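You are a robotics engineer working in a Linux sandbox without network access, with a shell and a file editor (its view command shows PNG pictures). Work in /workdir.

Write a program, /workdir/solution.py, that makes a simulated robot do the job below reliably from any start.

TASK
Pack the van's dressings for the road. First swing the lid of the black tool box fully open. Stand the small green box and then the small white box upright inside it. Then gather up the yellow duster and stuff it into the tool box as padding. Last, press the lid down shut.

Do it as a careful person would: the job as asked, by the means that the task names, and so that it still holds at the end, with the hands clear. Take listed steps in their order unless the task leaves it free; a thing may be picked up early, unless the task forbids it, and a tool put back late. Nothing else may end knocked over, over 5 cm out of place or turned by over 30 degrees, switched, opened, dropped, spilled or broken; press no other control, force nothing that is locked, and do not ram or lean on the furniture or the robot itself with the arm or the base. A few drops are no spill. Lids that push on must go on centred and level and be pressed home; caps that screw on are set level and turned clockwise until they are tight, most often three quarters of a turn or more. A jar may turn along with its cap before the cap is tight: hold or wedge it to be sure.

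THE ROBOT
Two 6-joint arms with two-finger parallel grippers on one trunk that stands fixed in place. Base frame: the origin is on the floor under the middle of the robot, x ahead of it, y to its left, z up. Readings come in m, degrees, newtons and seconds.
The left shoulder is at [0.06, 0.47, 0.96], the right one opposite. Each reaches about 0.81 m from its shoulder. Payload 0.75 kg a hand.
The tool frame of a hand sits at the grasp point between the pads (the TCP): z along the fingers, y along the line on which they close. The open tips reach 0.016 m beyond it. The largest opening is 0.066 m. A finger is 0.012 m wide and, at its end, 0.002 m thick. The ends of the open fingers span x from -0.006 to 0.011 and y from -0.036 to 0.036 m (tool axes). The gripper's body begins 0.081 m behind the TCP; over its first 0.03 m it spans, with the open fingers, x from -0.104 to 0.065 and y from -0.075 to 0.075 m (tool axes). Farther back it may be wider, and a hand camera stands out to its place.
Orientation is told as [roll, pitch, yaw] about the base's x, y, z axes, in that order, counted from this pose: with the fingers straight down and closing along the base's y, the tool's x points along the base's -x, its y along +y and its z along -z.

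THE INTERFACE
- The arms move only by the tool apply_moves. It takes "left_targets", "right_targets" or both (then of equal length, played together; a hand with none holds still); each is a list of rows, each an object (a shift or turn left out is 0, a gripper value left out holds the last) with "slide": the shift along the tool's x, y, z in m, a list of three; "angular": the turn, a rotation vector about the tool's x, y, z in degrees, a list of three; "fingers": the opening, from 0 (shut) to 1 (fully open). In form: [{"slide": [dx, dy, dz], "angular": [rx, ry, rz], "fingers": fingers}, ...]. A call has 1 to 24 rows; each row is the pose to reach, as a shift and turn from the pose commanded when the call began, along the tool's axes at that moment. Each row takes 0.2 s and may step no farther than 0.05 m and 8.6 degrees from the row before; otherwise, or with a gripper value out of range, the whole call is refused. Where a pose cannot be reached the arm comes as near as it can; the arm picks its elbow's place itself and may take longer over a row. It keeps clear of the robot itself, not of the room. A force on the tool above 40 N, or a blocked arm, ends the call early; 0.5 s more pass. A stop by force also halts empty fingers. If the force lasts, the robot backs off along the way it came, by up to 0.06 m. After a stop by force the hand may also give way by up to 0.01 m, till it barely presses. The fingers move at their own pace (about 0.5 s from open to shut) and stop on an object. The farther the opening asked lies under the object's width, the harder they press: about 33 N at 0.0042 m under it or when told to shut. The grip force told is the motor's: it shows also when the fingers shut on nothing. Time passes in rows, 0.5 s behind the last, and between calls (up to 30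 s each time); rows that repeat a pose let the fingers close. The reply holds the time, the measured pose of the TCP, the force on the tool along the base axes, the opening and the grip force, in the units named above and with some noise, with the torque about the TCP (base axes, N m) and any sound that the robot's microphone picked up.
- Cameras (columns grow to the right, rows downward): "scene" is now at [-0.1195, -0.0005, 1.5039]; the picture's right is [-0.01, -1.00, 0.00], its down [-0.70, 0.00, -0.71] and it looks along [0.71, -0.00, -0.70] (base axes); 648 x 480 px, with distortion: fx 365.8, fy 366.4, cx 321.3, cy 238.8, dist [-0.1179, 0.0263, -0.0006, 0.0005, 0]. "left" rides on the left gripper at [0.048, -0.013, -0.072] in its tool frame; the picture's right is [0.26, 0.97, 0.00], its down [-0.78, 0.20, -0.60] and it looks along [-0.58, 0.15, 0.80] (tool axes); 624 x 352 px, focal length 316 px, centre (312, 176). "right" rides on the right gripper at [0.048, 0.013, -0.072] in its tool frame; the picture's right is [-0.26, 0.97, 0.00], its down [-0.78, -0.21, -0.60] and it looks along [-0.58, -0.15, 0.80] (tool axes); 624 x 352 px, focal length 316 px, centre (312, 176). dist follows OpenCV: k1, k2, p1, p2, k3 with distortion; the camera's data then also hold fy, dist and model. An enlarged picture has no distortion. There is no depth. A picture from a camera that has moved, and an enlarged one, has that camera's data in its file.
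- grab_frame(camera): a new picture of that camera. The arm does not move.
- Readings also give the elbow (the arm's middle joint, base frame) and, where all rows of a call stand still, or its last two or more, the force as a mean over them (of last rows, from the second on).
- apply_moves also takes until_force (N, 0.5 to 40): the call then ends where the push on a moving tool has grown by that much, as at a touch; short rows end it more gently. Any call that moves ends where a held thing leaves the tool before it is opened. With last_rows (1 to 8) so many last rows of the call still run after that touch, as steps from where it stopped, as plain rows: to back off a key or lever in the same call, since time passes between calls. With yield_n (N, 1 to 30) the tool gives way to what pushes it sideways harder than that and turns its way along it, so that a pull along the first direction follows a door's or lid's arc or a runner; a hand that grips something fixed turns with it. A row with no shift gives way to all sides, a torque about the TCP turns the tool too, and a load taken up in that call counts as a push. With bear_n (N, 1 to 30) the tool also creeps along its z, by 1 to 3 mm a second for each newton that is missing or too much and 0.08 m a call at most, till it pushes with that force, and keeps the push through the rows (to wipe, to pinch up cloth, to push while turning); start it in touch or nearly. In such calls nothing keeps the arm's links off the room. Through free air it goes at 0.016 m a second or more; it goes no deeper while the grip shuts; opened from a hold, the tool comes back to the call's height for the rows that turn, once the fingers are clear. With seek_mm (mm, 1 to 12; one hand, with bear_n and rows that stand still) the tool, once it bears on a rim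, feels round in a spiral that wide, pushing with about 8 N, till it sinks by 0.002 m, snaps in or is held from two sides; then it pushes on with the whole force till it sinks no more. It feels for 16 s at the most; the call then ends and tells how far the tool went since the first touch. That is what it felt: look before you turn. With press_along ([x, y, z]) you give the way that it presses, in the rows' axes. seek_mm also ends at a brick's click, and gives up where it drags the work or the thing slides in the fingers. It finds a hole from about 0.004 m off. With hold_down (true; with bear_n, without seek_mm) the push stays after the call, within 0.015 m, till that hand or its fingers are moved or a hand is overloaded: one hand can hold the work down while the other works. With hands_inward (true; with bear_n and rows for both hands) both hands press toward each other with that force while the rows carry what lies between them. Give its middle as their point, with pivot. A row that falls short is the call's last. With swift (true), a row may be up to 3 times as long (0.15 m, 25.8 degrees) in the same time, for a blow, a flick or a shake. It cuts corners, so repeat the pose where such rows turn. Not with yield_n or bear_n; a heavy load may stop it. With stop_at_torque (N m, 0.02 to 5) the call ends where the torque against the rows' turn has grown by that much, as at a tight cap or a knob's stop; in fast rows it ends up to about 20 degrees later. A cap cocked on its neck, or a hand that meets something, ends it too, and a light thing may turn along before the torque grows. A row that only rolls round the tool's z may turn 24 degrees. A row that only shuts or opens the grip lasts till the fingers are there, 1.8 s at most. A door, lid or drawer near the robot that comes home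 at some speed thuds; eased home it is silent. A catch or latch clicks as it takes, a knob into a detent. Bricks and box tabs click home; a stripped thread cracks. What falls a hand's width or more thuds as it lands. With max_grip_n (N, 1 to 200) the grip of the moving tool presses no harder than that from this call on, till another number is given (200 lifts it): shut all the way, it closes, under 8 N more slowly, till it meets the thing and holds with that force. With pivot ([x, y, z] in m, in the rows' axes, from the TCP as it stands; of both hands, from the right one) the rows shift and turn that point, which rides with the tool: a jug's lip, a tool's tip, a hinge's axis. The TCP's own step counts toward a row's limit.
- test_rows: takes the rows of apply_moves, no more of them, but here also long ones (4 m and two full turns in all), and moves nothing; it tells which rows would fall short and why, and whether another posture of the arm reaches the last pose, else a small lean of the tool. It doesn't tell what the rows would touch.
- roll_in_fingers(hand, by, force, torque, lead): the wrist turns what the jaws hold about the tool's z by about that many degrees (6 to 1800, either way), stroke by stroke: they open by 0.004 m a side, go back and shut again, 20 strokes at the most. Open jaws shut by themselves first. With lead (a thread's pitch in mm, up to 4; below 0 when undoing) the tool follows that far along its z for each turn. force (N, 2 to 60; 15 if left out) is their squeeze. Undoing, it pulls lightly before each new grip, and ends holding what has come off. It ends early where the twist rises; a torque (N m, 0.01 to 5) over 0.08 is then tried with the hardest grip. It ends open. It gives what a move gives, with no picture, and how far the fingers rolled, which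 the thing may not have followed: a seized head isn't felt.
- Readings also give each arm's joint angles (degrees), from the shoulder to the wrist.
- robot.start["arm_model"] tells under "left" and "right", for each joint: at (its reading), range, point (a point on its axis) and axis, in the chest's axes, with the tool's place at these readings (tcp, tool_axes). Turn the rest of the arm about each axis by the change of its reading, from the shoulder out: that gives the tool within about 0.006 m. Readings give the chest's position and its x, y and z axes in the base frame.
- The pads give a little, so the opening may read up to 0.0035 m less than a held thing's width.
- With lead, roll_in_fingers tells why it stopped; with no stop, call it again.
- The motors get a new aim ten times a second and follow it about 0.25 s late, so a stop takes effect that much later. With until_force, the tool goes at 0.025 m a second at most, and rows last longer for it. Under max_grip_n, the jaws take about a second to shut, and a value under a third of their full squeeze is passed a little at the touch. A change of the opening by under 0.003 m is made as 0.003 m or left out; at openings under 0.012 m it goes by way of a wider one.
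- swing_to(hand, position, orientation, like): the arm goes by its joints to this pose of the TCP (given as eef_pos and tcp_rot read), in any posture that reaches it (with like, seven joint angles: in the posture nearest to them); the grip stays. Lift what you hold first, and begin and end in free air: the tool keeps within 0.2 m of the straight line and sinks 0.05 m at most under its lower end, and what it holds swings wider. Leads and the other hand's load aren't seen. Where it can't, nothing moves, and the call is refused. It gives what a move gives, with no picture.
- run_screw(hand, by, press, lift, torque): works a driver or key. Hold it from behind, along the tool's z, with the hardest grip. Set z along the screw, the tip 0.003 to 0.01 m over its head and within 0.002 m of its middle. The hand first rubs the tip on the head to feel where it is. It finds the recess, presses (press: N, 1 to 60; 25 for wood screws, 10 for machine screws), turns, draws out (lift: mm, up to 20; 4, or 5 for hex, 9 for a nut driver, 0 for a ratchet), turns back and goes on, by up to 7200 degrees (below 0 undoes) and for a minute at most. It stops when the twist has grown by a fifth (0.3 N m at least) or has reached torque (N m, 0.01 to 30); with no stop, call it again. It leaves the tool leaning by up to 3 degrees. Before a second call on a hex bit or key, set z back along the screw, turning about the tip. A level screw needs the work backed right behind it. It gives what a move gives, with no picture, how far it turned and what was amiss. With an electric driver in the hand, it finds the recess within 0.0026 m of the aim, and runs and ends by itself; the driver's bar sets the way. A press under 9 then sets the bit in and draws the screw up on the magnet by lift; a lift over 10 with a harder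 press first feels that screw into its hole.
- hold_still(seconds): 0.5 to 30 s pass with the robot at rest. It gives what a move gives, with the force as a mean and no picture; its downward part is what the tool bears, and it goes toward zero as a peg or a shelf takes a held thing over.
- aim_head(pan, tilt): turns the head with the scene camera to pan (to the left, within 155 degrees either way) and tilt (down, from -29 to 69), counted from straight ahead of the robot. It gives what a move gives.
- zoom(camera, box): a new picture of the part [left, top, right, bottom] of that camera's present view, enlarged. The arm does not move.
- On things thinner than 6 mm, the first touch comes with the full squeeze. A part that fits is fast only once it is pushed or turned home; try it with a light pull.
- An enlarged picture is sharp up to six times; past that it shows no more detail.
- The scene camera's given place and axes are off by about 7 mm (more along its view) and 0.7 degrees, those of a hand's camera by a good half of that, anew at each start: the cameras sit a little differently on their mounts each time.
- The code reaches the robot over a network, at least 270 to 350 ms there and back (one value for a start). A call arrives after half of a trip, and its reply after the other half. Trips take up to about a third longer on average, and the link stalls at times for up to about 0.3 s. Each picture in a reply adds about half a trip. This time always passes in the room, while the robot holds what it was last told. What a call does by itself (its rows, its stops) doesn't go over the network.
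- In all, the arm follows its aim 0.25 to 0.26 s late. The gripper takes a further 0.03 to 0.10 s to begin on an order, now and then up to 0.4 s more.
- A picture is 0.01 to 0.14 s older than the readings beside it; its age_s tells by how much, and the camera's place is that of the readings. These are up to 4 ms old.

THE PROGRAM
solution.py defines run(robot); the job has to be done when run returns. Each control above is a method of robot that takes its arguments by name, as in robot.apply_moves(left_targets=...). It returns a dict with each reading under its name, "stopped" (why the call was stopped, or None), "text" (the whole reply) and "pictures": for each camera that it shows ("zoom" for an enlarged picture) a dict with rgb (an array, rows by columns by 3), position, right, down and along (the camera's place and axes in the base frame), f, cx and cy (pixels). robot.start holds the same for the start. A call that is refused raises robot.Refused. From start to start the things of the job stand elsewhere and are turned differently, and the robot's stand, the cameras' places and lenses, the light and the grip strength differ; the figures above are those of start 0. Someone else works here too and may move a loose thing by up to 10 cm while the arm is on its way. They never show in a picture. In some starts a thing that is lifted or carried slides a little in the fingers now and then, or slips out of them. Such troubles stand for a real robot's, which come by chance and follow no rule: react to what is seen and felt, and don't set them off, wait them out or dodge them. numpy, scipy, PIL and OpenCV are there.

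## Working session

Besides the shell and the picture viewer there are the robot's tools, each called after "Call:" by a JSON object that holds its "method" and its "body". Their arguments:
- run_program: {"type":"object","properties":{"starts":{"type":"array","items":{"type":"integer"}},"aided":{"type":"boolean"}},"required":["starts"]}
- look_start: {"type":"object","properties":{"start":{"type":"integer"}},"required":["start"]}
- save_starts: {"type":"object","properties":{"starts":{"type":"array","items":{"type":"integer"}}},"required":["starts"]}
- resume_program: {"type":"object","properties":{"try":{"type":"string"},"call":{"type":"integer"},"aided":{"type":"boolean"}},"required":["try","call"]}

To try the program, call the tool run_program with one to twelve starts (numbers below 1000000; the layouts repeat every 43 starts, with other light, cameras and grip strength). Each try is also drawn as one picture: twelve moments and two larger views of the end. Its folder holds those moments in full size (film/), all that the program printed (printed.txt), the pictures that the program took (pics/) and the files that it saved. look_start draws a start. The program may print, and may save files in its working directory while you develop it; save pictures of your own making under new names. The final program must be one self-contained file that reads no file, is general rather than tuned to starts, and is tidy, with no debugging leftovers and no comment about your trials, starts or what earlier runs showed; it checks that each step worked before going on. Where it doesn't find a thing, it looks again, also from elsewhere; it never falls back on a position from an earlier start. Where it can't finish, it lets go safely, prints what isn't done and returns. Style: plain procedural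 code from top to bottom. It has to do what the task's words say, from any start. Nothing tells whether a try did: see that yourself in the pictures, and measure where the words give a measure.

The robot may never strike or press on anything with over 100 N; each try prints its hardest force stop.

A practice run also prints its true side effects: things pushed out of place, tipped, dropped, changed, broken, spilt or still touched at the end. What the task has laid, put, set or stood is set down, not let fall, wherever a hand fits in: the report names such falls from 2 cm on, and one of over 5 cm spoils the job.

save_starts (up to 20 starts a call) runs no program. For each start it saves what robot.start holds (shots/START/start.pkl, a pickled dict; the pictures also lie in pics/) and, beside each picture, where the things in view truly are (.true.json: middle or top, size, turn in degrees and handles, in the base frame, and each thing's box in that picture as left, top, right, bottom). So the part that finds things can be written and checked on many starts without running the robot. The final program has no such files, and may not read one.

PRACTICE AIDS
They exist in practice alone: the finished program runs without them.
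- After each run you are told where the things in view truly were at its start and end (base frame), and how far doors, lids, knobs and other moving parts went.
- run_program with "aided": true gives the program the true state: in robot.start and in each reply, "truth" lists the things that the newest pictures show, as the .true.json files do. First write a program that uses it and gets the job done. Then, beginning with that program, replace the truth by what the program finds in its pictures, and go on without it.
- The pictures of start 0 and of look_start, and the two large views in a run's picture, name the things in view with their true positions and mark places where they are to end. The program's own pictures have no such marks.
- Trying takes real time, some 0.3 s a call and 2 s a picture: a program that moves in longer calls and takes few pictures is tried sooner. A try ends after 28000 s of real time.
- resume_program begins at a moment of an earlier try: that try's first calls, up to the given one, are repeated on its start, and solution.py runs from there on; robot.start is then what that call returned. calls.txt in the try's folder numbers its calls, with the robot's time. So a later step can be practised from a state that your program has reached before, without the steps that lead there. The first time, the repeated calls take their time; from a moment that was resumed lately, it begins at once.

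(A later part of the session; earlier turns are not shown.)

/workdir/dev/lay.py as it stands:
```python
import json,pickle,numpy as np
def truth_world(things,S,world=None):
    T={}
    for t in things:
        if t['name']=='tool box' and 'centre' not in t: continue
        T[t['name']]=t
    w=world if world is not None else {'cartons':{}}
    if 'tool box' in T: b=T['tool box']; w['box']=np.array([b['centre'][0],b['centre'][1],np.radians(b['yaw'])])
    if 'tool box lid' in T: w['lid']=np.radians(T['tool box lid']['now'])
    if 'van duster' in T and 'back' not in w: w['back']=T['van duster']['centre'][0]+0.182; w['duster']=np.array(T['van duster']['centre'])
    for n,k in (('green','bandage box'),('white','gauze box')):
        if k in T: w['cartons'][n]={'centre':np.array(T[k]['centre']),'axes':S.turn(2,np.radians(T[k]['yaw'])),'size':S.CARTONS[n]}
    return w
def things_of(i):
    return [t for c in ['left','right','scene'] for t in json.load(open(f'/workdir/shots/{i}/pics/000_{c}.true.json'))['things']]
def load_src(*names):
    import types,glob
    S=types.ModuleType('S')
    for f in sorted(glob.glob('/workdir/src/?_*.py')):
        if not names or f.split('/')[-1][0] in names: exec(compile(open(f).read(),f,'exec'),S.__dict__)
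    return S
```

Call:
{"method": "run_program", "body": {"starts": [148,149,150,151,152,153,154,156,157,158,160,161], "aided": true}}

```text
start 148: the program ran to its end; ended at 363 s after 139 calls; force stops 0; side effects: none; picture: runs/024_start148/film.png
truly, at the start (base frame, m): tool box lid middle [0.455, 0.06, 1.12], turned to 68.0 degrees (shut 0.0, open 105.0); bandage box middle [0.38, -0.278, 0.912], turned -121.0 degrees; tool box top [0.35, 0.06, 0.884], turned -90.0 degrees; gauze box middle [0.278, -0.309, 0.92], turned 27.0 degrees; van duster middle [0.423, 0.4, 0.881], its own corners [[0.234, 0.496, 0.882], [0.246, 0.294, 0.881], [0.604, 0.31, 0.881], [0.593, 0.512, 0.881]], 100% lying open; tool box middle [0.35, 0.06, 0.941], turned -90.0 degrees; torch middle [0.37, 0.6, 0.902], turned -70.0 degrees; loading list board middle [0.591, 0.45, 1.242], turned -90.0 degrees; gate key middle [0.591, -0.355, 1.25], turned -90.0 degrees; daily check board middle [0.591, 0.65, 1.242], turned -90.0 degrees; kiosk key middle [0.591, -0.28, 1.25], turned -90.0 degrees; cleaning list board middle [0.591, 0.25, 1.242], turned -90.0 degrees; ramp key middle [0.591, -0.205, 1.25], turned -90.0 degrees
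truly, at the end (base frame, m): tool box lid middle [0.349, 0.067, 1.047], turned to -0.0 degrees (shut 0.0, open 105.0); bandage box middle [0.352, -0.052, 0.916], turned 110.0 degrees; tool box top [0.35, 0.067, 0.884], turned -89.0 degrees; gauze box middle [0.38, 0.055, 0.924], turned 35.0 degrees; van duster middle [0.338, 0.149, 0.904], its own corners [[0.301, 0.209, 0.885], [0.333, 0.162, 0.885], [0.336, 0.098, 0.888], [0.427, 0.154, 0.886]], 21% lying open; tool box middle [0.35, 0.067, 0.941], turned -89.0 degrees; torch middle [0.37, 0.6, 0.902], turned -70.0 degrees; loading list board middle [0.591, 0.45, 1.242], turned -90.0 degrees; gate key middle [0.591, -0.355, 1.25], turned -90.0 degrees; kiosk key middle [0.591, -0.28, 1.25], turned -90.0 degrees; daily check board middle [0.591, 0.65, 1.242], turned -90.0 degrees; cleaning list board middle [0.591, 0.25, 1.242], turned -90.0 degrees; ramp key middle [0.591, -0.205, 1.25], turned -90.0 degrees
truly, parts that move: tool box lid turns from 0 (shut) to 105 (open) degrees: 68 at the start, -0 to 105 on the way, -0 at the end

start 149: the program ran to its end; ended at 469 s after 189 calls; force stops 0; side effects: none; picture: runs/024_start149/film.png
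truly, at the start (base frame, m): tool box lid middle [0.485, 0.137, 1.12], turned to 68.0 degrees (shut 0.0, open 105.0); bandage box middle [0.365, -0.141, 0.912], turned -59.0 degrees; tool box top [0.38, 0.125, 0.884], turned -83.0 degrees; gauze box middle [0.397, -0.342, 0.92], turned -30.0 degrees; van duster middle [0.423, 0.45, 0.881], its own corners [[0.234, 0.546, 0.882], [0.246, 0.344, 0.881], [0.604, 0.36, 0.881], [0.593, 0.562, 0.881]], 100% lying open; tool box middle [0.38, 0.125, 0.941], turned -83.0 degrees; loading list board middle [0.591, 0.5, 1.242], turned -90.0 degrees; torch middle [0.37, 0.65, 0.902], turned -70.0 degrees; gate key middle [0.591, -0.305, 1.25], turned -90.0 degrees; cleaning list board middle [0.591, 0.3, 1.242], turned -90.0 degrees; daily check board middle [0.591, 0.7, 1.242], turned -90.0 degrees; kiosk key middle [0.591, -0.23, 1.25], turned -90.0 degrees; ramp key middle [0.591, -0.155, 1.25], turned -90.0 degrees
truly, at the end (base frame, m): tool box lid middle [0.371, 0.125, 1.047], turned to -0.0 degrees (shut 0.0, open 105.0); bandage box middle [0.364, 0.263, 0.916], turned 97.0 degrees; tool box top [0.372, 0.125, 0.884], turned -88.0 degrees; gauze box middle [0.394, 0.152, 0.924], turned 170.0 degrees; van duster middle [0.383, 0.069, 0.902], its own corners [[0.374, 0.113, 0.887], [0.327, 0.117, 0.896], [0.357, -0.006, 0.888], [0.445, 0.071, 0.885]], 23% lying open; tool box middle [0.372, 0.125, 0.941], turned -88.0 degrees; loading list board middle [0.591, 0.5, 1.242], turned -90.0 degrees; torch middle [0.37, 0.65, 0.902], turned -70.0 degrees; gate key middle [0.591, -0.305, 1.25], turned -90.0 degrees; cleaning list board middle [0.591, 0.3, 1.242], turned -90.0 degrees; daily check board middle [0.591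, 0.7, 1.242], turned -90.0 degrees; kiosk key middle [0.591, -0.23, 1.25], turned -90.0 degrees; ramp key middle [0.591, -0.155, 1.25], turned -90.0 degrees
truly, parts that move: tool box lid turns from 0 (shut) to 105 (open) degrees: 68 at the start, -0 to 105 on the way, -0 at the end

start 150: the program ran to its end; ended at 349 s after 132 calls; force stops 0; side effects: none; picture: runs/024_start150/film.png
truly, at the start (base frame, m): tool box lid middle [0.339, 0.087, 1.12], turned to 68.0 degrees (shut 0.0, open 105.0); bandage box middle [0.375, -0.224, 0.912], turned -125.0 degrees; gauze box middle [0.503, -0.235, 0.92], turned 107.0 degrees; van duster middle [0.523, 0.4, 0.881], its own corners [[0.334, 0.496, 0.882], [0.346, 0.294, 0.881], [0.704, 0.31, 0.881], [0.693, 0.512, 0.881]], 100% lying open; tool box middle [0.444, 0.083, 0.941], turned 88.0 degrees; torch middle [0.47, 0.6, 0.902], turned -70.0 degrees; loading list board middle [0.691, 0.45, 1.242], turned -90.0 degrees; gate key middle [0.691, -0.355, 1.25], turned -90.0 degrees; kiosk key middle [0.691, -0.28, 1.25], turned -90.0 degrees; daily check board middle [0.691, 0.65, 1.242], turned -90.0 degrees
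truly, at the end (base frame, m): tool box lid middle [0.444, 0.08, 1.047], turned to -0.0 degrees (shut 0.0, open 105.0); bandage box middle [0.444, 0.207, 0.916], turned -91.0 degrees; gauze box middle [0.448, 0.025, 0.924], turned 59.0 degrees; van duster middle [0.438, 0.11, 0.904], its own corners [[0.461, 0.153, 0.885], [0.428, 0.122, 0.889], [0.383, 0.1, 0.885], [0.497, 0.116, 0.885]], 18% lying open; tool box middle [0.443, 0.08, 0.941], turned 87.0 degrees; torch middle [0.47, 0.6, 0.902], turned -70.0 degrees; loading list board middle [0.691, 0.45, 1.242], turned -90.0 degrees; gate key middle [0.691, -0.355, 1.25], turned -90.0 degrees; kiosk key middle [0.691, -0.28, 1.25], turned -90.0 degrees; daily check board middle [0.691, 0.65, 1.242], turned -90.0 degrees
truly, parts that move: tool box lid turns from 0 (shut) to 105 (open) degrees: 68 at the start, -0 to 105 on the way, -0 at the end

start 151: the program ran to its end; ended at 424 s after 160 calls; force stops 0; side effects: none; picture: runs/024_start151/film.png
truly, at the start (base frame, m): tool box lid middle [0.447, -0.062, 1.12], turned to 68.0 degrees (shut 0.0, open 105.0); bandage box middle [0.445, -0.318, 0.912], turned -154.0 degrees; tool box top [0.449, 0.043, 0.884], turned 179.0 degrees; gauze box middle [0.402, -0.398, 0.92], turned 92.0 degrees; van duster middle [0.473, 0.35, 0.881], its own corners [[0.284, 0.446, 0.882], [0.296, 0.244, 0.881], [0.654, 0.26, 0.881], [0.643, 0.462, 0.881]], 100% lying open; tool box middle [0.449, 0.043, 0.941], turned 179.0 degrees; torch middle [0.42, 0.55, 0.902], turned -70.0 degrees; gate key middle [0.641, -0.405, 1.25], turned -90.0 degrees; loading list board middle [0.641, 0.4, 1.242], turned -90.0 degrees; kiosk key middle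 [0.641, -0.33, 1.25], turned -90.0 degrees; daily check board middle [0.641, 0.6, 1.242], turned -90.0 degrees; ramp key middle [0.641, -0.255, 1.25], turned -90.0 degrees; cleaning list board middle [0.641, 0.2, 1.242], turned -90.0 degrees
truly, at the end (base frame, m): tool box lid middle [0.449, 0.045, 1.047], turned to -0.0 degrees (shut 0.0, open 105.0); bandage box middle [0.323, 0.032, 0.916], turned 29.0 degrees; tool box top [0.449, 0.044, 0.884], turned 179.0 degrees; gauze box middle [0.426, 0.087, 0.924], turned 90.0 degrees; van duster middle [0.528, 0.05, 0.906], its own corners [[0.51, 0.081, 0.885], [0.52, 0.013, 0.885], [0.569, -0.017, 0.887], [0.513, 0.097, 0.885]], 23% lying open; tool box middle [0.449, 0.044, 0.941], turned 179.0 degrees; torch middle [0.42, 0.55, 0.902], turned -70.0 degrees; gate key middle [0.641, -0.405, 1.25], turned -90.0 degrees; loading list board middle [0.641, 0.4, 1.242], turned -90.0 degrees; kiosk key middle [0.641, -0.33, 1.25], turned -90.0 degrees; daily check board middle [0.641, 0.6, 1.242], turned -90.0 degrees; ramp key middle [0.641, -0.255, 1.25], turned -90.0 degrees; cleaning list board middle [0.641, 0.2, 1.242], turned -90.0 degrees
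truly, parts that move: tool box lid turns from 0 (shut) to 105 (open) degrees: 68 at the start, -0 to 105 on the way, -0 at the end

start 152: the program ran to its end; ended at 480 s after 190 calls; force stops 0; side effects: bandage box tipped; picture: runs/024_start152/film.png
truly, at the start (base frame, m): tool box lid middle [0.583, 0.121, 1.12], turned to 68.0 degrees (shut 0.0, open 105.0); bandage box middle [0.478, -0.139, 0.912], turned 14.0 degrees; tool box top [0.478, 0.12, 0.884], turned -90.0 degrees; gauze box middle [0.503, -0.294, 0.92], turned -45.0 degrees; van duster middle [0.523, 0.45, 0.881], its own corners [[0.334, 0.546, 0.882], [0.346, 0.344, 0.881], [0.704, 0.36, 0.881], [0.693, 0.562, 0.881]], 100% lying open; tool box middle [0.478, 0.12, 0.941], turned -90.0 degrees; torch middle [0.47, 0.65, 0.902], turned -70.0 degrees; loading list board middle [0.691, 0.5, 1.242], turned -90.0 degrees; gate key middle [0.691, -0.305, 1.25], turned -90.0 degrees; cleaning list board middle [0.691, 0.3, 1.242], turned -90.0 degrees
truly, at the end (base frame, m): tool box lid middle [0.469, 0.13, 1.047], turned to -0.0 degrees (shut 0.0, open 105.0); bandage box middle [0.444, 0.254, 0.917], turned -71.0 degrees; gauze box middle [0.485, 0.154, 0.924], turned 136.0 degrees; van duster middle [0.48, 0.067, 0.903], its own corners [[0.457, 0.108, 0.886], [0.423, 0.039, 0.885], [0.467, 0.089, 0.885], [0.563, 0.076, 0.886]], 27% lying open; tool box middle [0.47, 0.13, 0.941], turned -91.0 degrees; torch middle [0.47, 0.65, 0.902], turned -70.0 degrees; loading list board middle [0.691, 0.5, 1.242], turned -90.0 degrees; gate key middle [0.691, -0.305, 1.25], turned -90.0 degrees
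truly, parts that move: tool box lid turns from 0 (shut) to 105 (open) degrees: 68 at the start, -0 to 105 on the way, -0 at the end

start 153: the program ran to its end; ended at 299 s after 109 calls; force stops 0; side effects: none; picture: runs/024_start153/film.png
truly, at the start (base frame, m): tool box lid middle [0.315, 0.089, 1.12], turned to 68.0 degrees (shut 0.0, open 105.0); bandage box middle [0.38, -0.198, 0.912], turned 7.0 degrees; gauze box middle [0.382, -0.296, 0.92], turned -108.0 degrees; van duster middle [0.423, 0.4, 0.881], its own corners [[0.234, 0.496, 0.882], [0.246, 0.294, 0.881], [0.604, 0.31, 0.881], [0.593, 0.512, 0.881]], 100% lying open; tool box middle [0.417, 0.065, 0.941], turned 77.0 degrees; torch middle [0.37, 0.6, 0.902], turned -70.0 degrees; loading list board middle [0.591, 0.45, 1.242], turned -90.0 degrees; gate key middle [0.591, -0.355, 1.25], turned -90.0 degrees; daily check board middle [0.591, 0.65, 1.242], turned -90.0 degrees; kiosk key middle [0.591, -0.28, 1.25], turned -90.0 degrees; cleaning list board middle [0.591, 0.25, 1.242], turned -90.0 degrees; ramp key middle [0.591, -0.205, 1.25], turned -90.0 degrees
truly, at the end (base frame, m): tool box lid middle [0.418, 0.065, 1.047], turned to -0.0 degrees (shut 0.0, open 105.0); bandage box middle [0.391, -0.036, 0.916], turned 76.0 degrees; tool box top [0.417, 0.065, 0.884], turned 77.0 degrees; gauze box middle [0.43, 0.061, 0.924], turned -118.0 degrees; van duster middle [0.423, 0.13, 0.907], its own corners [[0.404, 0.169, 0.885], [0.369, 0.068, 0.885], [0.418, 0.017, 0.931], [0.463, 0.148, 0.885]], 27% lying open; tool box middle [0.417, 0.065, 0.941], turned 77.0 degrees; torch middle [0.37, 0.6, 0.902], turned -70.0 degrees; loading list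 board middle [0.591, 0.45, 1.242], turned -90.0 degrees; gate key middle [0.591, -0.355, 1.25], turned -90.0 degrees; daily check board middle [0.591, 0.65, 1.242], turned -90.0 degrees; kiosk key middle [0.591, -0.28, 1.25], turned -90.0 degrees; cleaning list board middle [0.591, 0.25, 1.242], turned -90.0 degrees; ramp key middle [0.591, -0.205, 1.25], turned -90.0 degrees
truly, parts that move: tool box lid turns from 0 (shut) to 105 (open) degrees: 68 at the start, -0 to 105 on the way, -0 at the end

start 154: the program ran to its end; ended at 434 s after 161 calls; force stops 0; side effects: none; picture: runs/024_start154/film.png
truly, at the start (base frame, m): tool box lid middle [0.345, -0.038, 1.12], turned to 67.1 degrees (shut 0.0, open 105.0); bandage box middle [0.275, -0.355, 0.912], turned -162.0 degrees; gauze box middle [0.438, -0.296, 0.92], turned -27.0 degrees; van duster middle [0.423, 0.4, 0.881], its own corners [[0.234, 0.496, 0.882], [0.246, 0.294, 0.881], [0.604, 0.31, 0.881], [0.593, 0.512, 0.881]], 100% lying open; tool box middle [0.4, 0.049, 0.941], turned 148.0 degrees; torch middle [0.37, 0.6, 0.902], turned -70.0 degrees; loading list board middle [0.591, 0.45, 1.242], turned -90.0 degrees; gate key middle [0.591, -0.355, 1.25], turned -90.0 degrees; kiosk key middle [0.591, -0.28, 1.25], turned -90.0 degrees; daily check board middle [0.591, 0.65, 1.242], turned -90.0 degrees; cleaning list board middle [0.591, 0.25, 1.242], turned -90.0 degrees; ramp key middle [0.591, -0.205, 1.25], turned -90.0 degrees
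truly, at the end (base frame, m): tool box lid middle [0.401, 0.052, 1.047], turned to -0.0 degrees (shut 0.0, open 105.0); bandage box middle [0.289, 0.109, 0.916], turned 0.0 degrees; gauze box middle [0.386, 0.066, 0.924], turned 151.0 degrees; van duster middle [0.45, 0.011, 0.91], its own corners [[0.396, 0.111, 0.903], [0.381, 0.045, 0.886], [0.398, -0.021, 0.886], [0.516, 0.013, 0.887]], 24% lying open; tool box middle [0.4, 0.051, 0.941], turned 148.0 degrees; torch middle [0.37, 0.6, 0.902], turned -70.0 degrees; loading list board middle [0.591, 0.45, 1.242], turned -90.0 degrees; gate key middle [0.591, -0.355, 1.25], turned -90.0 degrees; kiosk key middle [0.591, -0.28, 1.25], turned -90.0 degrees; daily check board middle [0.591, 0.65, 1.242], turned -90.0 degrees; cleaning list board middle [0.591, 0.25, 1.242], turned -90.0 degrees; ramp key middle [0.591, -0.205, 1.25], turned -90.0 degrees
truly, parts that move: tool box lid turns from 0 (shut) to 105 (open) degrees: 67.1 at the start, -0 to 105 on the way, -0 at the end

start 156: the program ran to its end; ended at 297 s after 114 calls; force stops 0; side effects: none; picture: runs/024_start156/film.png
truly, at the start (base frame, m): tool box lid middle [0.391, 0.09, 1.12], turned to 68.0 degrees (shut 0.0, open 105.0); bandage box middle [0.503, -0.315, 0.912], turned -170.0 degrees; gauze box middle [0.374, -0.381, 0.92], turned -42.0 degrees; van duster middle [0.523, 0.4, 0.881], its own corners [[0.334, 0.496, 0.882], [0.346, 0.294, 0.881], [0.704, 0.31, 0.881], [0.693, 0.512, 0.881]], 100% lying open; tool box middle [0.493, 0.063, 0.941], turned 75.0 degrees; torch middle [0.47, 0.6, 0.902], turned -70.0 degrees; loading list board middle [0.691, 0.45, 1.242], turned -90.0 degrees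; gate key middle [0.691, -0.355, 1.25], turned -90.0 degrees; kiosk key middle [0.691, -0.28, 1.25], turned -90.0 degrees; daily check board middle [0.691, 0.65, 1.242], turned -90.0 degrees
truly, at the end (base frame, m): tool box lid middle [0.494, 0.063, 1.047], turned to -0.0 degrees (shut 0.0, open 105.0); bandage box middle [0.49, -0.028, 0.916], turned -138.0 degrees; tool box top [0.493, 0.063, 0.884], turned 75.0 degrees; gauze box middle [0.452, 0.053, 0.924], turned 92.0 degrees; van duster middle [0.504, 0.162, 0.901], its own corners [[0.495, 0.198, 0.905], [0.481, 0.12, 0.885], [0.582, 0.154, 0.885], [0.455, 0.175, 0.886]], 22% lying open; tool box middle [0.493, 0.063, 0.941], turned 75.0 degrees; torch middle [0.47, 0.6, 0.902], turned -70.0 degrees; loading list board middle [0.691, 0.45, 1.242], turned -90.0 degrees; gate key middle [0.691, -0.355, 1.25], turned -90.0 degrees; kiosk key middle [0.691, -0.28, 1.25], turned -90.0 degrees; daily check board middle [0.691, 0.65, 1.242], turned -90.0 degrees
truly, parts that move: tool box lid turns from 0 (shut) to 105 (open) degrees: 68 at the start, -0 to 105 on the way, -0 at the end

start 157: the program ran to its end; ended at 400 s after 153 calls; force stops 0; side effects: none; picture: runs/024_start157/film.png
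truly, at the start (base frame, m): tool box lid middle [0.455, 0.11, 1.12], turned to 68.0 degrees (shut 0.0, open 105.0); bandage box middle [0.402, -0.142, 0.912], turned -166.0 degrees; tool box top [0.35, 0.11, 0.884], turned -90.0 degrees; gauze box middle [0.367, -0.267, 0.92], turned -97.0 degrees; van duster middle [0.423, 0.45, 0.881], its own corners [[0.234, 0.546, 0.882], [0.246, 0.344, 0.881], [0.604, 0.36, 0.881], [0.593, 0.562, 0.881]], 100% lying open; tool box middle [0.35, 0.11, 0.941], turned -90.0 degrees; loading list board middle [0.591, 0.5, 1.242], turned -90.0 degrees; torch middle [0.37, 0.65, 0.902], turned -70.0 degrees; gate key middle [0.591, -0.305, 1.25], turned -90.0 degrees; cleaning list board middle [0.591, 0.3, 1.242], turned -90.0 degrees; daily check board middle [0.591, 0.7, 1.242], turned -90.0 degrees; kiosk key middle [0.591, -0.23, 1.25], turned -90.0 degrees; ramp key middle [0.591, -0.155, 1.25], turned -90.0 degrees
truly, at the end (base frame, m): tool box lid middle [0.348, 0.111, 1.047], turned to -0.0 degrees (shut 0.0, open 105.0); bandage box middle [0.353, -0.001, 0.916], turned -89.0 degrees; gauze box middle [0.348, 0.111, 0.924], turned 75.0 degrees; van duster middle [0.353, 0.197, 0.901], its own corners [[0.351, 0.242, 0.885], [0.328, 0.223, 0.887], [0.408, 0.172, 0.891], [0.348, 0.147, 0.885]], 20% lying open; tool box middle [0.349, 0.111, 0.941], turned -90.0 degrees; loading list board middle [0.591, 0.5, 1.242], turned -90.0 degrees; torch middle [0.37, 0.65, 0.902], turned -70.0 degrees; gate key middle [0.591, -0.305, 1.25], turned -90.0 degrees; cleaning list board middle [0.591, 0.3, 1.242], turned -90.0 degrees; daily check board middle [0.591, 0.7, 1.242], turned -90.0 degrees; kiosk key middle [0.591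, -0.23, 1.25], turned -90.0 degrees; ramp key middle [0.591, -0.155, 1.25], turned -90.0 degrees
truly, parts that move: tool box lid turns from 0 (shut) to 105 (open) degrees: 68 at the start, -0 to 105 on the way, -0 at the end

start 158: the program ran to its end; ended at 412 s after 157 calls; force stops 0; side effects: none; picture: runs/024_start158/film.png
truly, at the start (base frame, m): tool box lid middle [0.555, 0.06, 1.12], turned to 68.0 degrees (shut 0.0, open 105.0); bandage box middle [0.434, -0.241, 0.912], turned 128.0 degrees; gauze box middle [0.512, -0.335, 0.92], turned 96.0 degrees; van duster middle [0.523, 0.4, 0.881], its own corners [[0.334, 0.496, 0.882], [0.346, 0.294, 0.881], [0.704, 0.31, 0.881], [0.693, 0.512, 0.881]], 100% lying open; tool box middle [0.45, 0.06, 0.941], turned -90.0 degrees; torch middle [0.47, 0.6, 0.902], turned -70.0 degrees; loading list board middle [0.691, 0.45, 1.242], turned -90.0 degrees; gate key middle [0.691, -0.355, 1.25], turned -90.0 degrees; kiosk key middle [0.691, -0.28, 1.25], turned -90.0 degrees; daily check board middle [0.691, 0.65, 1.242], turned -90.0 degrees
truly, at the end (base frame, m): tool box lid middle [0.431, 0.06, 1.047], turned to -0.0 degrees (shut 0.0, open 105.0); tool box top [0.432, 0.06, 0.884], turned -98.0 degrees; gauze box middle [0.439, -0.01, 0.924], turned 50.0 degrees; van duster middle [0.436, 0.07, 0.9], its own corners [[0.377, 0.109, 0.885], [0.386, 0.062, 0.885], [0.456, 0.048, 0.886], [0.423, 0.063, 0.885]], 23% lying open; tool box middle [0.432, 0.06, 0.941], turned -98.0 degrees; torch middle [0.47, 0.6, 0.902], turned -70.0 degrees; loading list board middle [0.691, 0.45, 1.242], turned -90.0 degrees; gate key middle [0.691, -0.355, 1.25], turned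 -90.0 degrees; kiosk key middle [0.691, -0.28, 1.25], turned -90.0 degrees; daily check board middle [0.691, 0.65, 1.242], turned -90.0 degrees
truly, parts that move: tool box lid turns from 0 (shut) to 105 (open) degrees: 68 at the start, -0 to 105 on the way, -0 at the end

start 160: the program ran to its end; ended at 106 s after 35 calls; force stops 0; side effects: none; picture: runs/024_start160/film.png
truly, at the start (base frame, m): tool box lid middle [0.313, -0.092, 1.12], turned to 68.0 degrees (shut 0.0, open 105.0); bandage box middle [0.382, -0.386, 0.912], turned -172.0 degrees; gauze box middle [0.379, -0.454, 0.92], turned -15.0 degrees; van duster middle [0.423, 0.35, 0.881], its own corners [[0.234, 0.446, 0.882], [0.246, 0.244, 0.881], [0.604, 0.26, 0.881], [0.593, 0.462, 0.881]], 100% lying open; tool box middle [0.397, -0.028, 0.941], turned 127.0 degrees; torch middle [0.37, 0.55, 0.902], turned -70.0 degrees; gate key middle [0.591, -0.405, 1.25], turned -90.0 degrees; loading list board middle [0.591, 0.4, 1.242], turned -90.0 degrees; kiosk key middle [0.591, -0.33, 1.25], turned -90.0 degrees; daily check board middle [0.591, 0.6, 1.242], turned -90.0 degrees; ramp key middle [0.591, -0.255, 1.25], turned -90.0 degrees; cleaning list board middle [0.591, 0.2, 1.242], turned -90.0 degrees
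truly, at the end (base frame, m): tool box lid middle [0.258, -0.133, 1.097], turned to 105.0 degrees (shut 0.0, open 105.0); bandage box middle [0.382, -0.387, 0.912], turned -174.0 degrees; gauze box middle [0.379, -0.454, 0.92], turned -15.0 degrees; van duster middle [0.423, 0.35, 0.881], its own corners [[0.234, 0.446, 0.882], [0.246, 0.244, 0.881], [0.604, 0.26, 0.881], [0.593, 0.462, 0.881]], 100% lying open; tool box middle [0.397, -0.028, 0.942], turned 127.0 degrees; torch middle [0.37, 0.55, 0.902], turned -70.0 degrees; loading list board middle [0.591, 0.4, 1.242], turned -90.0 degrees; gate key middle [0.591, -0.405, 1.25], turned -90.0 degrees; kiosk key middle [0.591, -0.33, 1.25], turned -90.0 degrees; daily check board middle [0.591, 0.6, 1.242], turned -90.0 degrees; ramp key middle [0.591, -0.255, 1.25], turned -90.0 degrees; cleaning list board middle [0.591, 0.2, 1.242], turned -90.0 degrees
truly, parts that move: tool box lid turns from 0 (shut) to 105 (open) degrees: 68 at the start, 68 to 105 on the way, 105 at the end
Not done: the right arm has no clear way

start 161: the program ran to its end; ended at 432 s after 167 calls; force stops 0; side effects: none; picture: runs/024_start161/film.png
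truly, at the start (base frame, m): tool box lid middle [0.526, 0.038, 1.12], turned to 68.0 degrees (shut 0.0, open 105.0); bandage box middle [0.466, -0.235, 0.912], turned -22.0 degrees; tool box top [0.421, 0.046, 0.884], turned -95.0 degrees; gauze box middle [0.332, -0.346, 0.92], turned 123.0 degrees; van duster middle [0.473, 0.4, 0.881], its own corners [[0.284, 0.496, 0.882], [0.296, 0.294, 0.881], [0.654, 0.31, 0.881], [0.643, 0.512, 0.881]], 100% lying open; tool box middle [0.421, 0.046, 0.941], turned -95.0 degrees; torch middle [0.42, 0.6, 0.902], turned -70.0 degrees; loading list board middle [0.641, 0.45, 1.242], turned -90.0 degrees; gate key middle [0.641, -0.355, 1.25], turned -90.0 degrees; kiosk key middle [0.641, -0.28, 1.25], turned -90.0 degrees; daily check board middle [0.641, 0.65, 1.242], turned -90.0 degrees; cleaning list board middle [0.641, 0.25, 1.242], turned -90.0 degrees; ramp key middle [0.641, -0.205, 1.25], turned -90.0 degrees
truly, at the end (base frame, m): tool box lid middle [0.417, 0.043, 1.047], turned to -0.0 degrees (shut 0.0, open 105.0); bandage box middle [0.424, 0.173, 0.916], turned 74.0 degrees; tool box top [0.418, 0.043, 0.884], turned -97.0 degrees; gauze box middle [0.431, 0.017, 0.924], turned -105.0 degrees; van duster middle [0.426, 0.104, 0.916], its own corners [[0.423, 0.131, 0.886], [0.412, 0.122, 0.933], [0.404, 0.093, 0.886], [0.509, 0.102, 0.886]], 21% lying open; tool box middle [0.418, 0.043, 0.941], turned -97.0 degrees; torch middle [0.42, 0.6, 0.902], turned -70.0 degrees; loading list board middle [0.641, 0.45, 1.242], turned -90.0 degrees; gate key middle [0.641, -0.355, 1.25], turned -90.0 degrees; kiosk key middle [0.641, -0.28, 1.25], turned -90.0 degrees; daily check board middle [0.641,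 0.65, 1.242], turned -90.0 degrees; cleaning list board middle [0.651, 0.25, 1.242], turned -92.0 degrees; ramp key middle [0.641, -0.205, 1.25], turned -90.0 degrees
truly, parts that move: tool box lid turns from 0 (shut) to 105 (open) degrees: 68 at the start, -0 to 105 on the way, -0 at the end
```

```bash
cd /workdir/dev; ls -d ../runs/024_*; python3 rep.py ../runs/024_start1{48,49,50,51,52,53,54,56,57,58,61}; echo; python3 showlog.py ../runs/024_start160 18 36 | cut -c1-220 | grep -v "fit.*lying"; cat ../runs/024_start160/printed.txt | tail -8
```

```text
../runs/024_start148
../runs/024_start149
../runs/024_start150
../runs/024_start151
../runs/024_start152
../runs/024_start153
../runs/024_start154
../runs/024_start156
../runs/024_start157
../runs/024_start158
../runs/024_start160
../runs/024_start161
024_start148 L19 b[119   0  36] t0 g[13 30 44] t0 cloth max[177  94  25] box moved 7/7 F36 cpu44 130:click
     o o Tg22 Sg22 !measure_carton Tw40 Sw21 Sw20 Sw20 Sw23 !measure_carton D22 c271/0 c290/0 c250/0 draw press 
024_start149 L20 b[-138   -3   36] t0 g[-26  23  44] t0 cloth max[135  76  10] box moved 8/8 F33 cpu63 27:stopped in row 3 (right hand): the held  186:click
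     o o Tg22 !take_carton Tg23 Sg23 Tg33 Sg23 !measure_carton Tw48 Sw23 Tw28 Sw22 !measure_carton D20 c368/0 c402/0 c393/0 draw press 
024_start150 L21 b[127   6  36] t0 g[-55  -8  44] t0 cloth max[93 83 26] box moved 3/3 F35 cpu49 129:click
     o o Tg33 Sg23 Tg21 Sg18 !measure_carton Tw48 Sw18 !measure_carton D16 c0/0 c289/0 c248/0 press 
024_start151 L22 b[126  14  36] t0 g[ 24 -43  44] t0 cloth max[138  79   8] box moved 1/1 F36 cpu55 157:click
     o o Tg25 Sg23 Tg23 Sg21 !measure_carton Tw48 Sw23 Tw20 Sw19 !measure_carton D20 c711/0 c355/0 c362/0 press 
024_start152 L23 b[-124  -28   37] t90 g[-24  15  44] t0 cloth max[151  94  13] box moved 12/12 F34 cpu61 31:stopped in row 11 (right hand): the held 187:click
     o o Tg14 Sg23 !travel Tg24 Sg34 Tg33 Sg21 !measure_carton Tw48 Sw23 Tw19 Sw29 !measure_carton D22 c447/0 c445/0 c325/0 draw press 
024_start153 L24 b[-104    3   36] t0 g[ -1 -14  44] t0 cloth max[123  93  26] box moved 0/0 F30 cpu52 101:click
     o o Tg12 Sg20 !measure_carton Tw48 Sw22 !measure_carton D22 c0/0 c454/0 c317/0 press 
024_start154 L25 b[125  10  36] t0 g[20 -5 44] t0 cloth max[139  83  23] box moved 2/1 F35 cpu64 158:click
     o o Tg33 Sg17 Tg20 Sg21 !measure_carton Tw20 Sw21 Tw13 Sw29 !measure_carton D22 c221/0 c405/0 c381/0 press 
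024_start156 L27 b[-89 -21  36] t0 g[-20  37  44] t0 cloth max[174  56  45] box moved 0/0 F32 cpu45 111:click
     o o Tg33 Sg19 !measure_carton Tw60 Sw11 !measure_carton D20 c0/0 c368/0 c292/0 press 
024_start157 L28 b[112   4  36] t0 g[ 0 -1 44] t0 cloth max[151  60  30] box moved 1/1 F31 cpu47 150:click
     o o Tg13 Sg20 !measure_carton Tw48 Sw23 Tw31 Sw25 !measure_carton D21 c377/0 c361/0 c240/0 draw press 
024_start158 L29 b[-107   -5   36] t0 g[68 17 44] t0 cloth max[102  87  21] box moved 18/18 F30 cpu56 149:click
     o o Tg33 !line_up !take_carton Tg25 Sg29 Tg31 Sg23 !measure_carton Tw48 !measure_carton !line_up !take_carton Tw48 Sw20 !measure_carton D23 c262/0 c382/0 c311/0 draw press 
024_start161 L32 b[-130  -10   36] t0 g[24 16 44] t0 cloth max[139  83  74] box moved 4/4 F31 cpu52 164:click
     o o Tg23 Sg23 Tg25 Sg22 !measure_carton Tw48 Sw20 !measure_carton !take_duster D27 c488/0 c478/0 c333/0 draw press 

   # fit green up [ 0.381 -0.387  0.912] 9 0.91 0.00
   # measure_carton green -> True
18 zoom scene
   # fitbox [ 0.398 -0.03 ] 127.2 lid 105.5  0.47
19 zoom scene
   # fit white up [ 0.38  -0.455  0.92 ] 169 0.77 0.00
   # measure_carton white -> True
   # choose_end -> 1
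   # TAKE green right room 0.012
   # plan_peek green right room 0.013 pick None cpu 0.0
20 ap r 60.7 [300 -470 1158] e [0 0 0] F [1 -1 -1] g55.9/0
21 ap r 63.1 [396 -376 1007] e [0 0 -1] F [-11 -4 -1] g55.9/0
22 grab_frame right
   # fit green up [ 0.378 -0.379  0.911] 6 0.77 0.01
   # measure_carton green -> True
   # line_up green -> True
23 ap r 67.5 [410 -376 987] e [0 -1 -1] F [-13 -4 -2] g55.9/0
24 ap r 70.0 [398 -381 949] e [-2 -1 -3] F [4 2 5] g55.9/0
25 ap r 71.5 [394 -382 937] e [-2 -1 -2] F [4 2 7] g55.9/0
26 ap r 72.8 [397 -382 939] e [1 0 -1] F [-13 -2 -1] g55.9/0
27 ap r 74.8 [397 -382 939] e [1 -1 -1] F [-12 -5 0] g42.8/10 G[382 -387 913]-173/1
28 ap r 76.3 [396 -383 975] e [-1 -1 -5] F [1 1 -9] g42.6/10 G[380 -387 949]-174/2
   # take_carton green -> True
   # STAND green room 0.016 [ 0.07  -0.1    0.865]
29 ap r 85.1 [396 -382 957] e [0 0 -22] F [6 2 4] g42.6/10 G[382 -386 931]-173/1
30 ap r 90.8 [396 -382 939] e [0 -1 -41] F [2 0 8] g42.1/10 G[382 -387 913]-174/1
31 ap r 96.5 [396 -382 939] e [0 -1 -41] F [2 1 6] g42.1/10
32 ap r 102.2 [396 -382 939] e [0 -1 -41] F [3 0 8] g42.1/10
33 sw r 103.2 [396 -382 939] e [0 0 0] F [-5 -2 0] g42.1/10
34 ap r 104.7 [396 -382 939] e [0 0 0] F [8 4 3] g56.1/0 G[382 -387 912]-174/0
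35 ap r 106.1 [394 -383 972] e [-1 0 -4] F [1 0 -9] g56.1/0
Not done: the right arm has no clear way
```

```bash
cd /workdir/dev; python3 showlog.py ../runs/024_start152 20 100 | cut -c1-200 | grep -v "plan_"
```

```text
   # fit white up [ 0.502 -0.291  0.92 ] 137 0.77 0.00
   # fit white lying [ 0.54  -0.305  0.9  ] 63 0.56 0.12
   # measure_carton white -> True
   # choose_end -> -1
   # TAKE green right room 0.014
20 ap r 48.3 [406 -170 978] e [-3 -3 -2] F [4 1 8] g66.0/0
21 ap r 49.6 [408 -167 976] e [-1 0 -4] F [-12 -11 -5] g66.0/0
22 ap r 50.8 [408 -167 976] e [-1 0 -4] F [-4 -3 -9] g66.0/0
23 ap r 52.1 [408 -166 977] e [-1 1 -2] F [4 3 -4] g66.0/0
24 grab_frame right
   # fit green up [ 0.479 -0.137  0.904] 17 0.95 0.01
   # fit green lying [ 0.494 -0.124  0.902] 25 0.76 0.12
   # measure_carton green -> True
   # line_up green -> True
25 ap r 56.8 [452 -161 969] e [-1 -2 -2] F [-16 -9 -4] g66.0/0
26 ap r 58.1 [454 -159 972] e [1 0 1] F [-16 -10 -5] g66.0/0
27 ap r 60.3 [460 -145 937] e [0 1 1] F [0 0 6] g66.0/0
28 ap r 61.8 [461 -142 925] e [-1 1 0] F [-2 -4 5] g66.0/0
29 ap r 64.8 [462 -140 925] e [1 2 0] F [5 3 7] g40.3/10 G[475 -127 915]16/8
30 ap r 66.8 [460 -140 963] e [-1 2 -2] F [-2 -1 -10] g40.0/9 G[474 -128 953]15/8
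   # take_carton green -> True
   # STAND green room 0.023 [0.07  0.1   0.865]
31 ap r 71.0 [471 -144 1082] e .. F [-5 -2 -4] g13.9/0 G[477 -118 913]-72/90 stopped in row 11 (right hand): the held thing left the tool; the commanded pose is now the measured one
32 sw r 72.1 [471 -145 1082] e [-1 -1 -1] F [-5 -3 -4] g0.0/12
   # travel right -> False
33 ap r 75.4 [298 -469 1155] e [-1 1 -3] F [13 1 9] g0.0/12
34 zoom scene
   # fitbox [0.473 0.12 ] -88.6 lid 106.6  0.58
35 zoom scene
   # fit green up [ 0.477 -0.112  0.912] 71 0.79 0.12
   # fit green lying [ 0.491 -0.116  0.9  ] 162 0.76 0.12
   # measure_carton green -> True
   # TAKE green right room 0.024
36 ap r 81.1 [298 -470 1155] e [-2 0 -3] F [12 1 10] g66.0/0
37 ap r 86.8 [474 -119 1011] e [0 -1 0] F [-15 -10 -4] g66.0/0
38 ap r 87.8 [474 -118 1011] e [0 0 1] F [-14 -11 -3] g66.0/0
39 grab_frame right
   # fit green up [ 0.478 -0.122  0.905] 68 0.91 0.01
   # fit green lying [ 0.474 -0.112  0.881] 148 0.67 0.12
   # measure_carton green -> True
   # line_up green -> True
40 ap r 91.9 [461 -157 966] e [-1 0 -3] F [18 12 2] g66.0/0
41 ap r 93.1 [461 -157 966] e [-1 0 -3] F [8 6 -4] g66.0/0
42 ap r 94.4 [460 -157 971] e [-1 0 3] F [17 11 1] g66.0/0
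43 ap r 96.6 [467 -139 938] e [-2 0 3] F [-14 -10 -1] g66.0/0
44 ap r 98.1 [470 -134 928] e [-1 0 2] F [-14 -10 -1] g66.0/0
45 ap r 101.1 [471 -132 929] e [1 1 3] F [-6 -4 2] g38.7/9 G[473 -116 913]-21/90
46 ap r 102.6 [469 -133 964] e [-2 0 -2] F [-2 -2 -10] g38.7/8 G[471 -119 947]-140/91
   # take_carton green -> True
   # STAND green room 0.034 [0.07  0.    0.865]
47 ap r 108.7 [172 34 1015] e .. F [-6 -18 -5] g38.7/9 G[163 42 998]27/104
48 ap r 110.8 [85 9 980] e [0 1 -3] F [-5 -22 -5] g38.7/9 G[72 10 962]-19/93
49 ap r 112.0 [84 8 978] e [0 0 -5] F [4 22 2] g38.7/10 G[71 9 960]-23/93
50 ap r 113.3 [84 6 980] e [-2 -2 -3] F [8 32 5] g38.7/9 G[71 7 962]-24/93
51 ap r 114.6 [87 8 984] e [2 0 2] F [-2 -8 -10] g38.7/9 G[74 9 967]-13/93
52 ap r 116.7 [86 8 945] e [1 -1 3] F [3 13 5] g38.7/10 G[74 9 920]21/95
53 ap r 118.4 [86 7 912] e [2 -1 2] F [1 1 5] g38.7/9 G[74 9 888]19/95
54 ap r 122.4 [88 8 892] e [3 0 -18] F [4 11 8] g38.7/9 G[75 9 868]23/94
55 sw r 123.5 [88 8 893] e [0 0 0] F [-3 -7 0] g38.7/10
56 ap r 125.0 [88 8 892] e [0 0 -1] F [5 15 2] g55.8/0 G[77 10 866]-172/90
57 ap r 127.0 [85 8 978] e [0 -1 -4] F [-2 -11 -8] g55.8/0 G[77 10 866]86/90
58 ap r 132.3 [301 -468 1154] e [1 2 -3] F [12 2 12] g55.8/0 G[77 10 866]-167/90
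59 zoom scene G[77 10 866]-168/90
   # fitbox [0.474 0.12 ] -88.5 lid 106.5  0.57
60 zoom scene G[77 10 866]-173/90
   # fit green up [0.076 0.013 0.866] -151 0.92 0.02
   # fit green lying [0.084 0.006 0.853] 19 0.72 0.12
   # measure_carton green -> True
   # TAKE green left room 0.033
61 ap l 139.9 [297 469 1154] e [-2 -1 -3] F [-4 0 -6] g65.4/0
62 ap l 145.0 [66 8 952] e [0 1 -2] F [-1 14 -1] g65.4/0 G[77 10 866]157/90
63 grab_frame left G[77 10 866]-167/90
   # fit green up [0.083 0.011 0.868] -151 0.95 0.01
   # fit green lying [0.09  0.008 0.849] 118 0.80 0.12
   # measure_carton green -> True
   # line_up green -> True
64 ap l 148.7 [90 22 927] e [0 3 -5] F [0 -5 5] g65.4/0 G[77 10 866]-175/90
65 ap l 150.0 [90 18 932] e [-1 -1 0] F [0 0 -4] g65.4/0 G[77 10 866]-142/90
66 ap l 152.1 [80 16 892] e [-2 2 -3] F [0 -2 6] g65.4/0 G[77 10 866]149/90
67 ap l 153.6 [77 15 880] e [-2 3 -4] F [2 -2 6] g65.4/0 G[77 10 866]-177/90
68 ap l 154.8 [77 12 881] e [-2 0 -2] F [-2 16 0] g65.4/0 G[77 10 866]144/90
69 ap l 156.1 [77 12 881] e [-2 0 -2] F [1 -1 -4] g65.4/0 G[77 10 866]-169/90
70 ap l 157.3 [77 11 882] e [-2 -1 -2] F [0 3 -7] g65.4/0 G[77 10 866]-170/90
71 ap l 160.6 [77 10 882] e [-2 -3 -1] F [1 -7 0] g39.1/9 G[76 10 866]-158/90
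72 ap l 162.3 [76 14 917] e [-3 2 -6] F [1 -1 -10] g39.1/9 G[74 15 901]122/90
   # take_carton green -> True
   # STAND green room 0.021 [0.453 0.245 0.917]
73 ap l 168.1 [448 171 1055] e .. F [-15 12 -8] g38.7/9 G[450 168 1037]-46/108
74 ap l 169.9 [453 244 1028] e [0 -2 -5] F [-21 13 -10] g38.7/9 G[451 244 1009]-129/91
75 ap l 171.2 [454 246 1026] e [1 0 -7] F [14 -10 5] g38.7/9 G[452 246 1007]-131/91
76 ap l 172.5 [454 246 1027] e [2 1 -6] F [18 -12 4] g38.7/9 G[452 247 1008]-126/91
77 ap l 173.7 [453 247 1034] e [0 1 0] F [25 -14 6] g38.7/10 G[451 247 1014]-112/92
78 ap l 175.8 [452 246 991] e [-1 0 -3] F [21 -13 3] g38.7/9 G[449 246 971]-117/92
79 ap l 177.6 [453 245 964] e [-1 -1 3] F [5 -2 6] g38.7/9 G[450 245 945]-105/93
80 ap l 181.7 [453 243 937] e [0 -2 -24] F [6 -4 10] g38.7/9 G[450 244 918]-133/91
81 sw l 182.8 [452 243 937] e [0 -1 -1] F [3 -3 1] g38.7/9 G[450 244 918]-149/90
82 ap l 184.0 [452 243 937] e [0 0 0] F [5 -3 2] g55.8/0 G[449 243 917]-179/90
83 ap l 186.3 [452 246 1034] e [-1 0 1] F [-20 12 -9] g55.8/0
84 ap l 190.0 [299 470 1154] e [0 0 -3] F [12 0 9] g55.8/0
85 zoom scene
   # fitbox [0.473 0.12 ] -88.4 lid 107.2  0.58
86 zoom scene
   # fit green up [0.475 0.266 0.912] 95 0.64 0.12
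   # measure_carton green -> False
87 ap l 193.8 [298 470 1155] e [-1 0 -3] F [13 -1 8] g65.7/0
88 ap l 199.2 [452 263 1011] e [0 -1 1] F [-10 7 -3] g65.7/0
89 grab_frame left
   # fit green up [0.453 0.243 0.92 ] 121 0.94 0.00
   # fit green lying [0.447 0.235 0.897] 123 0.83 0.12
   # measure_carton green -> True
   # TAKE white right room 0.048
90 ap l 206.6 [300 470 1154] e [0 0 -4] F [12 -1 8] g65.7/0
91 ap r 208.1 [300 -469 1154] e [1 1 -3] F [11 1 12] g66.0/0
92 ap r 211.3 [464 -257 1008] e [-1 0 -1] F [-17 -10 -6] g66.0/0
93 grab_frame right
   # fit white up [ 0.505 -0.295  0.912] 136 0.76 0.00
   # fit white lying [ 0.521 -0.338  0.902] 138 0.59 0.12
   # measure_carton white -> True
   # line_up white -> True
94 ap r 215.0 [505 -294 990] e [2 -1 -1] F [-14 -6 -2] g66.0/0
95 ap r 217.3 [502 -295 950] e [-1 -2 -3] F [6 2 7] g66.0/0
96 ap r 218.7 [504 -295 938] e [0 -1 -3] F [5 3 6] g66.0/0
97 ap r 220.0 [503 -292 939] e [0 1 -2] F [0 0 -6] g66.0/0
98 ap r 223.1 [504 -292 940] e [1 1 -1] F [-6 -3 -2] g38.7/10 W[506 -291 920]-45/0
99 ap r 224.5 [503 -292 975] e [-1 1 -5] F [-3 -2 -11] g38.7/9 W[505 -291 955]-45/1
   # take_carton white -> True
   # STAND white room 0.023 [ 0.07  -0.1    0.873]
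100 ap r 230.3 [181 -56 1045] e .. F [4 16 4] g38.7/9 W[183 -43 1031]62/16
```

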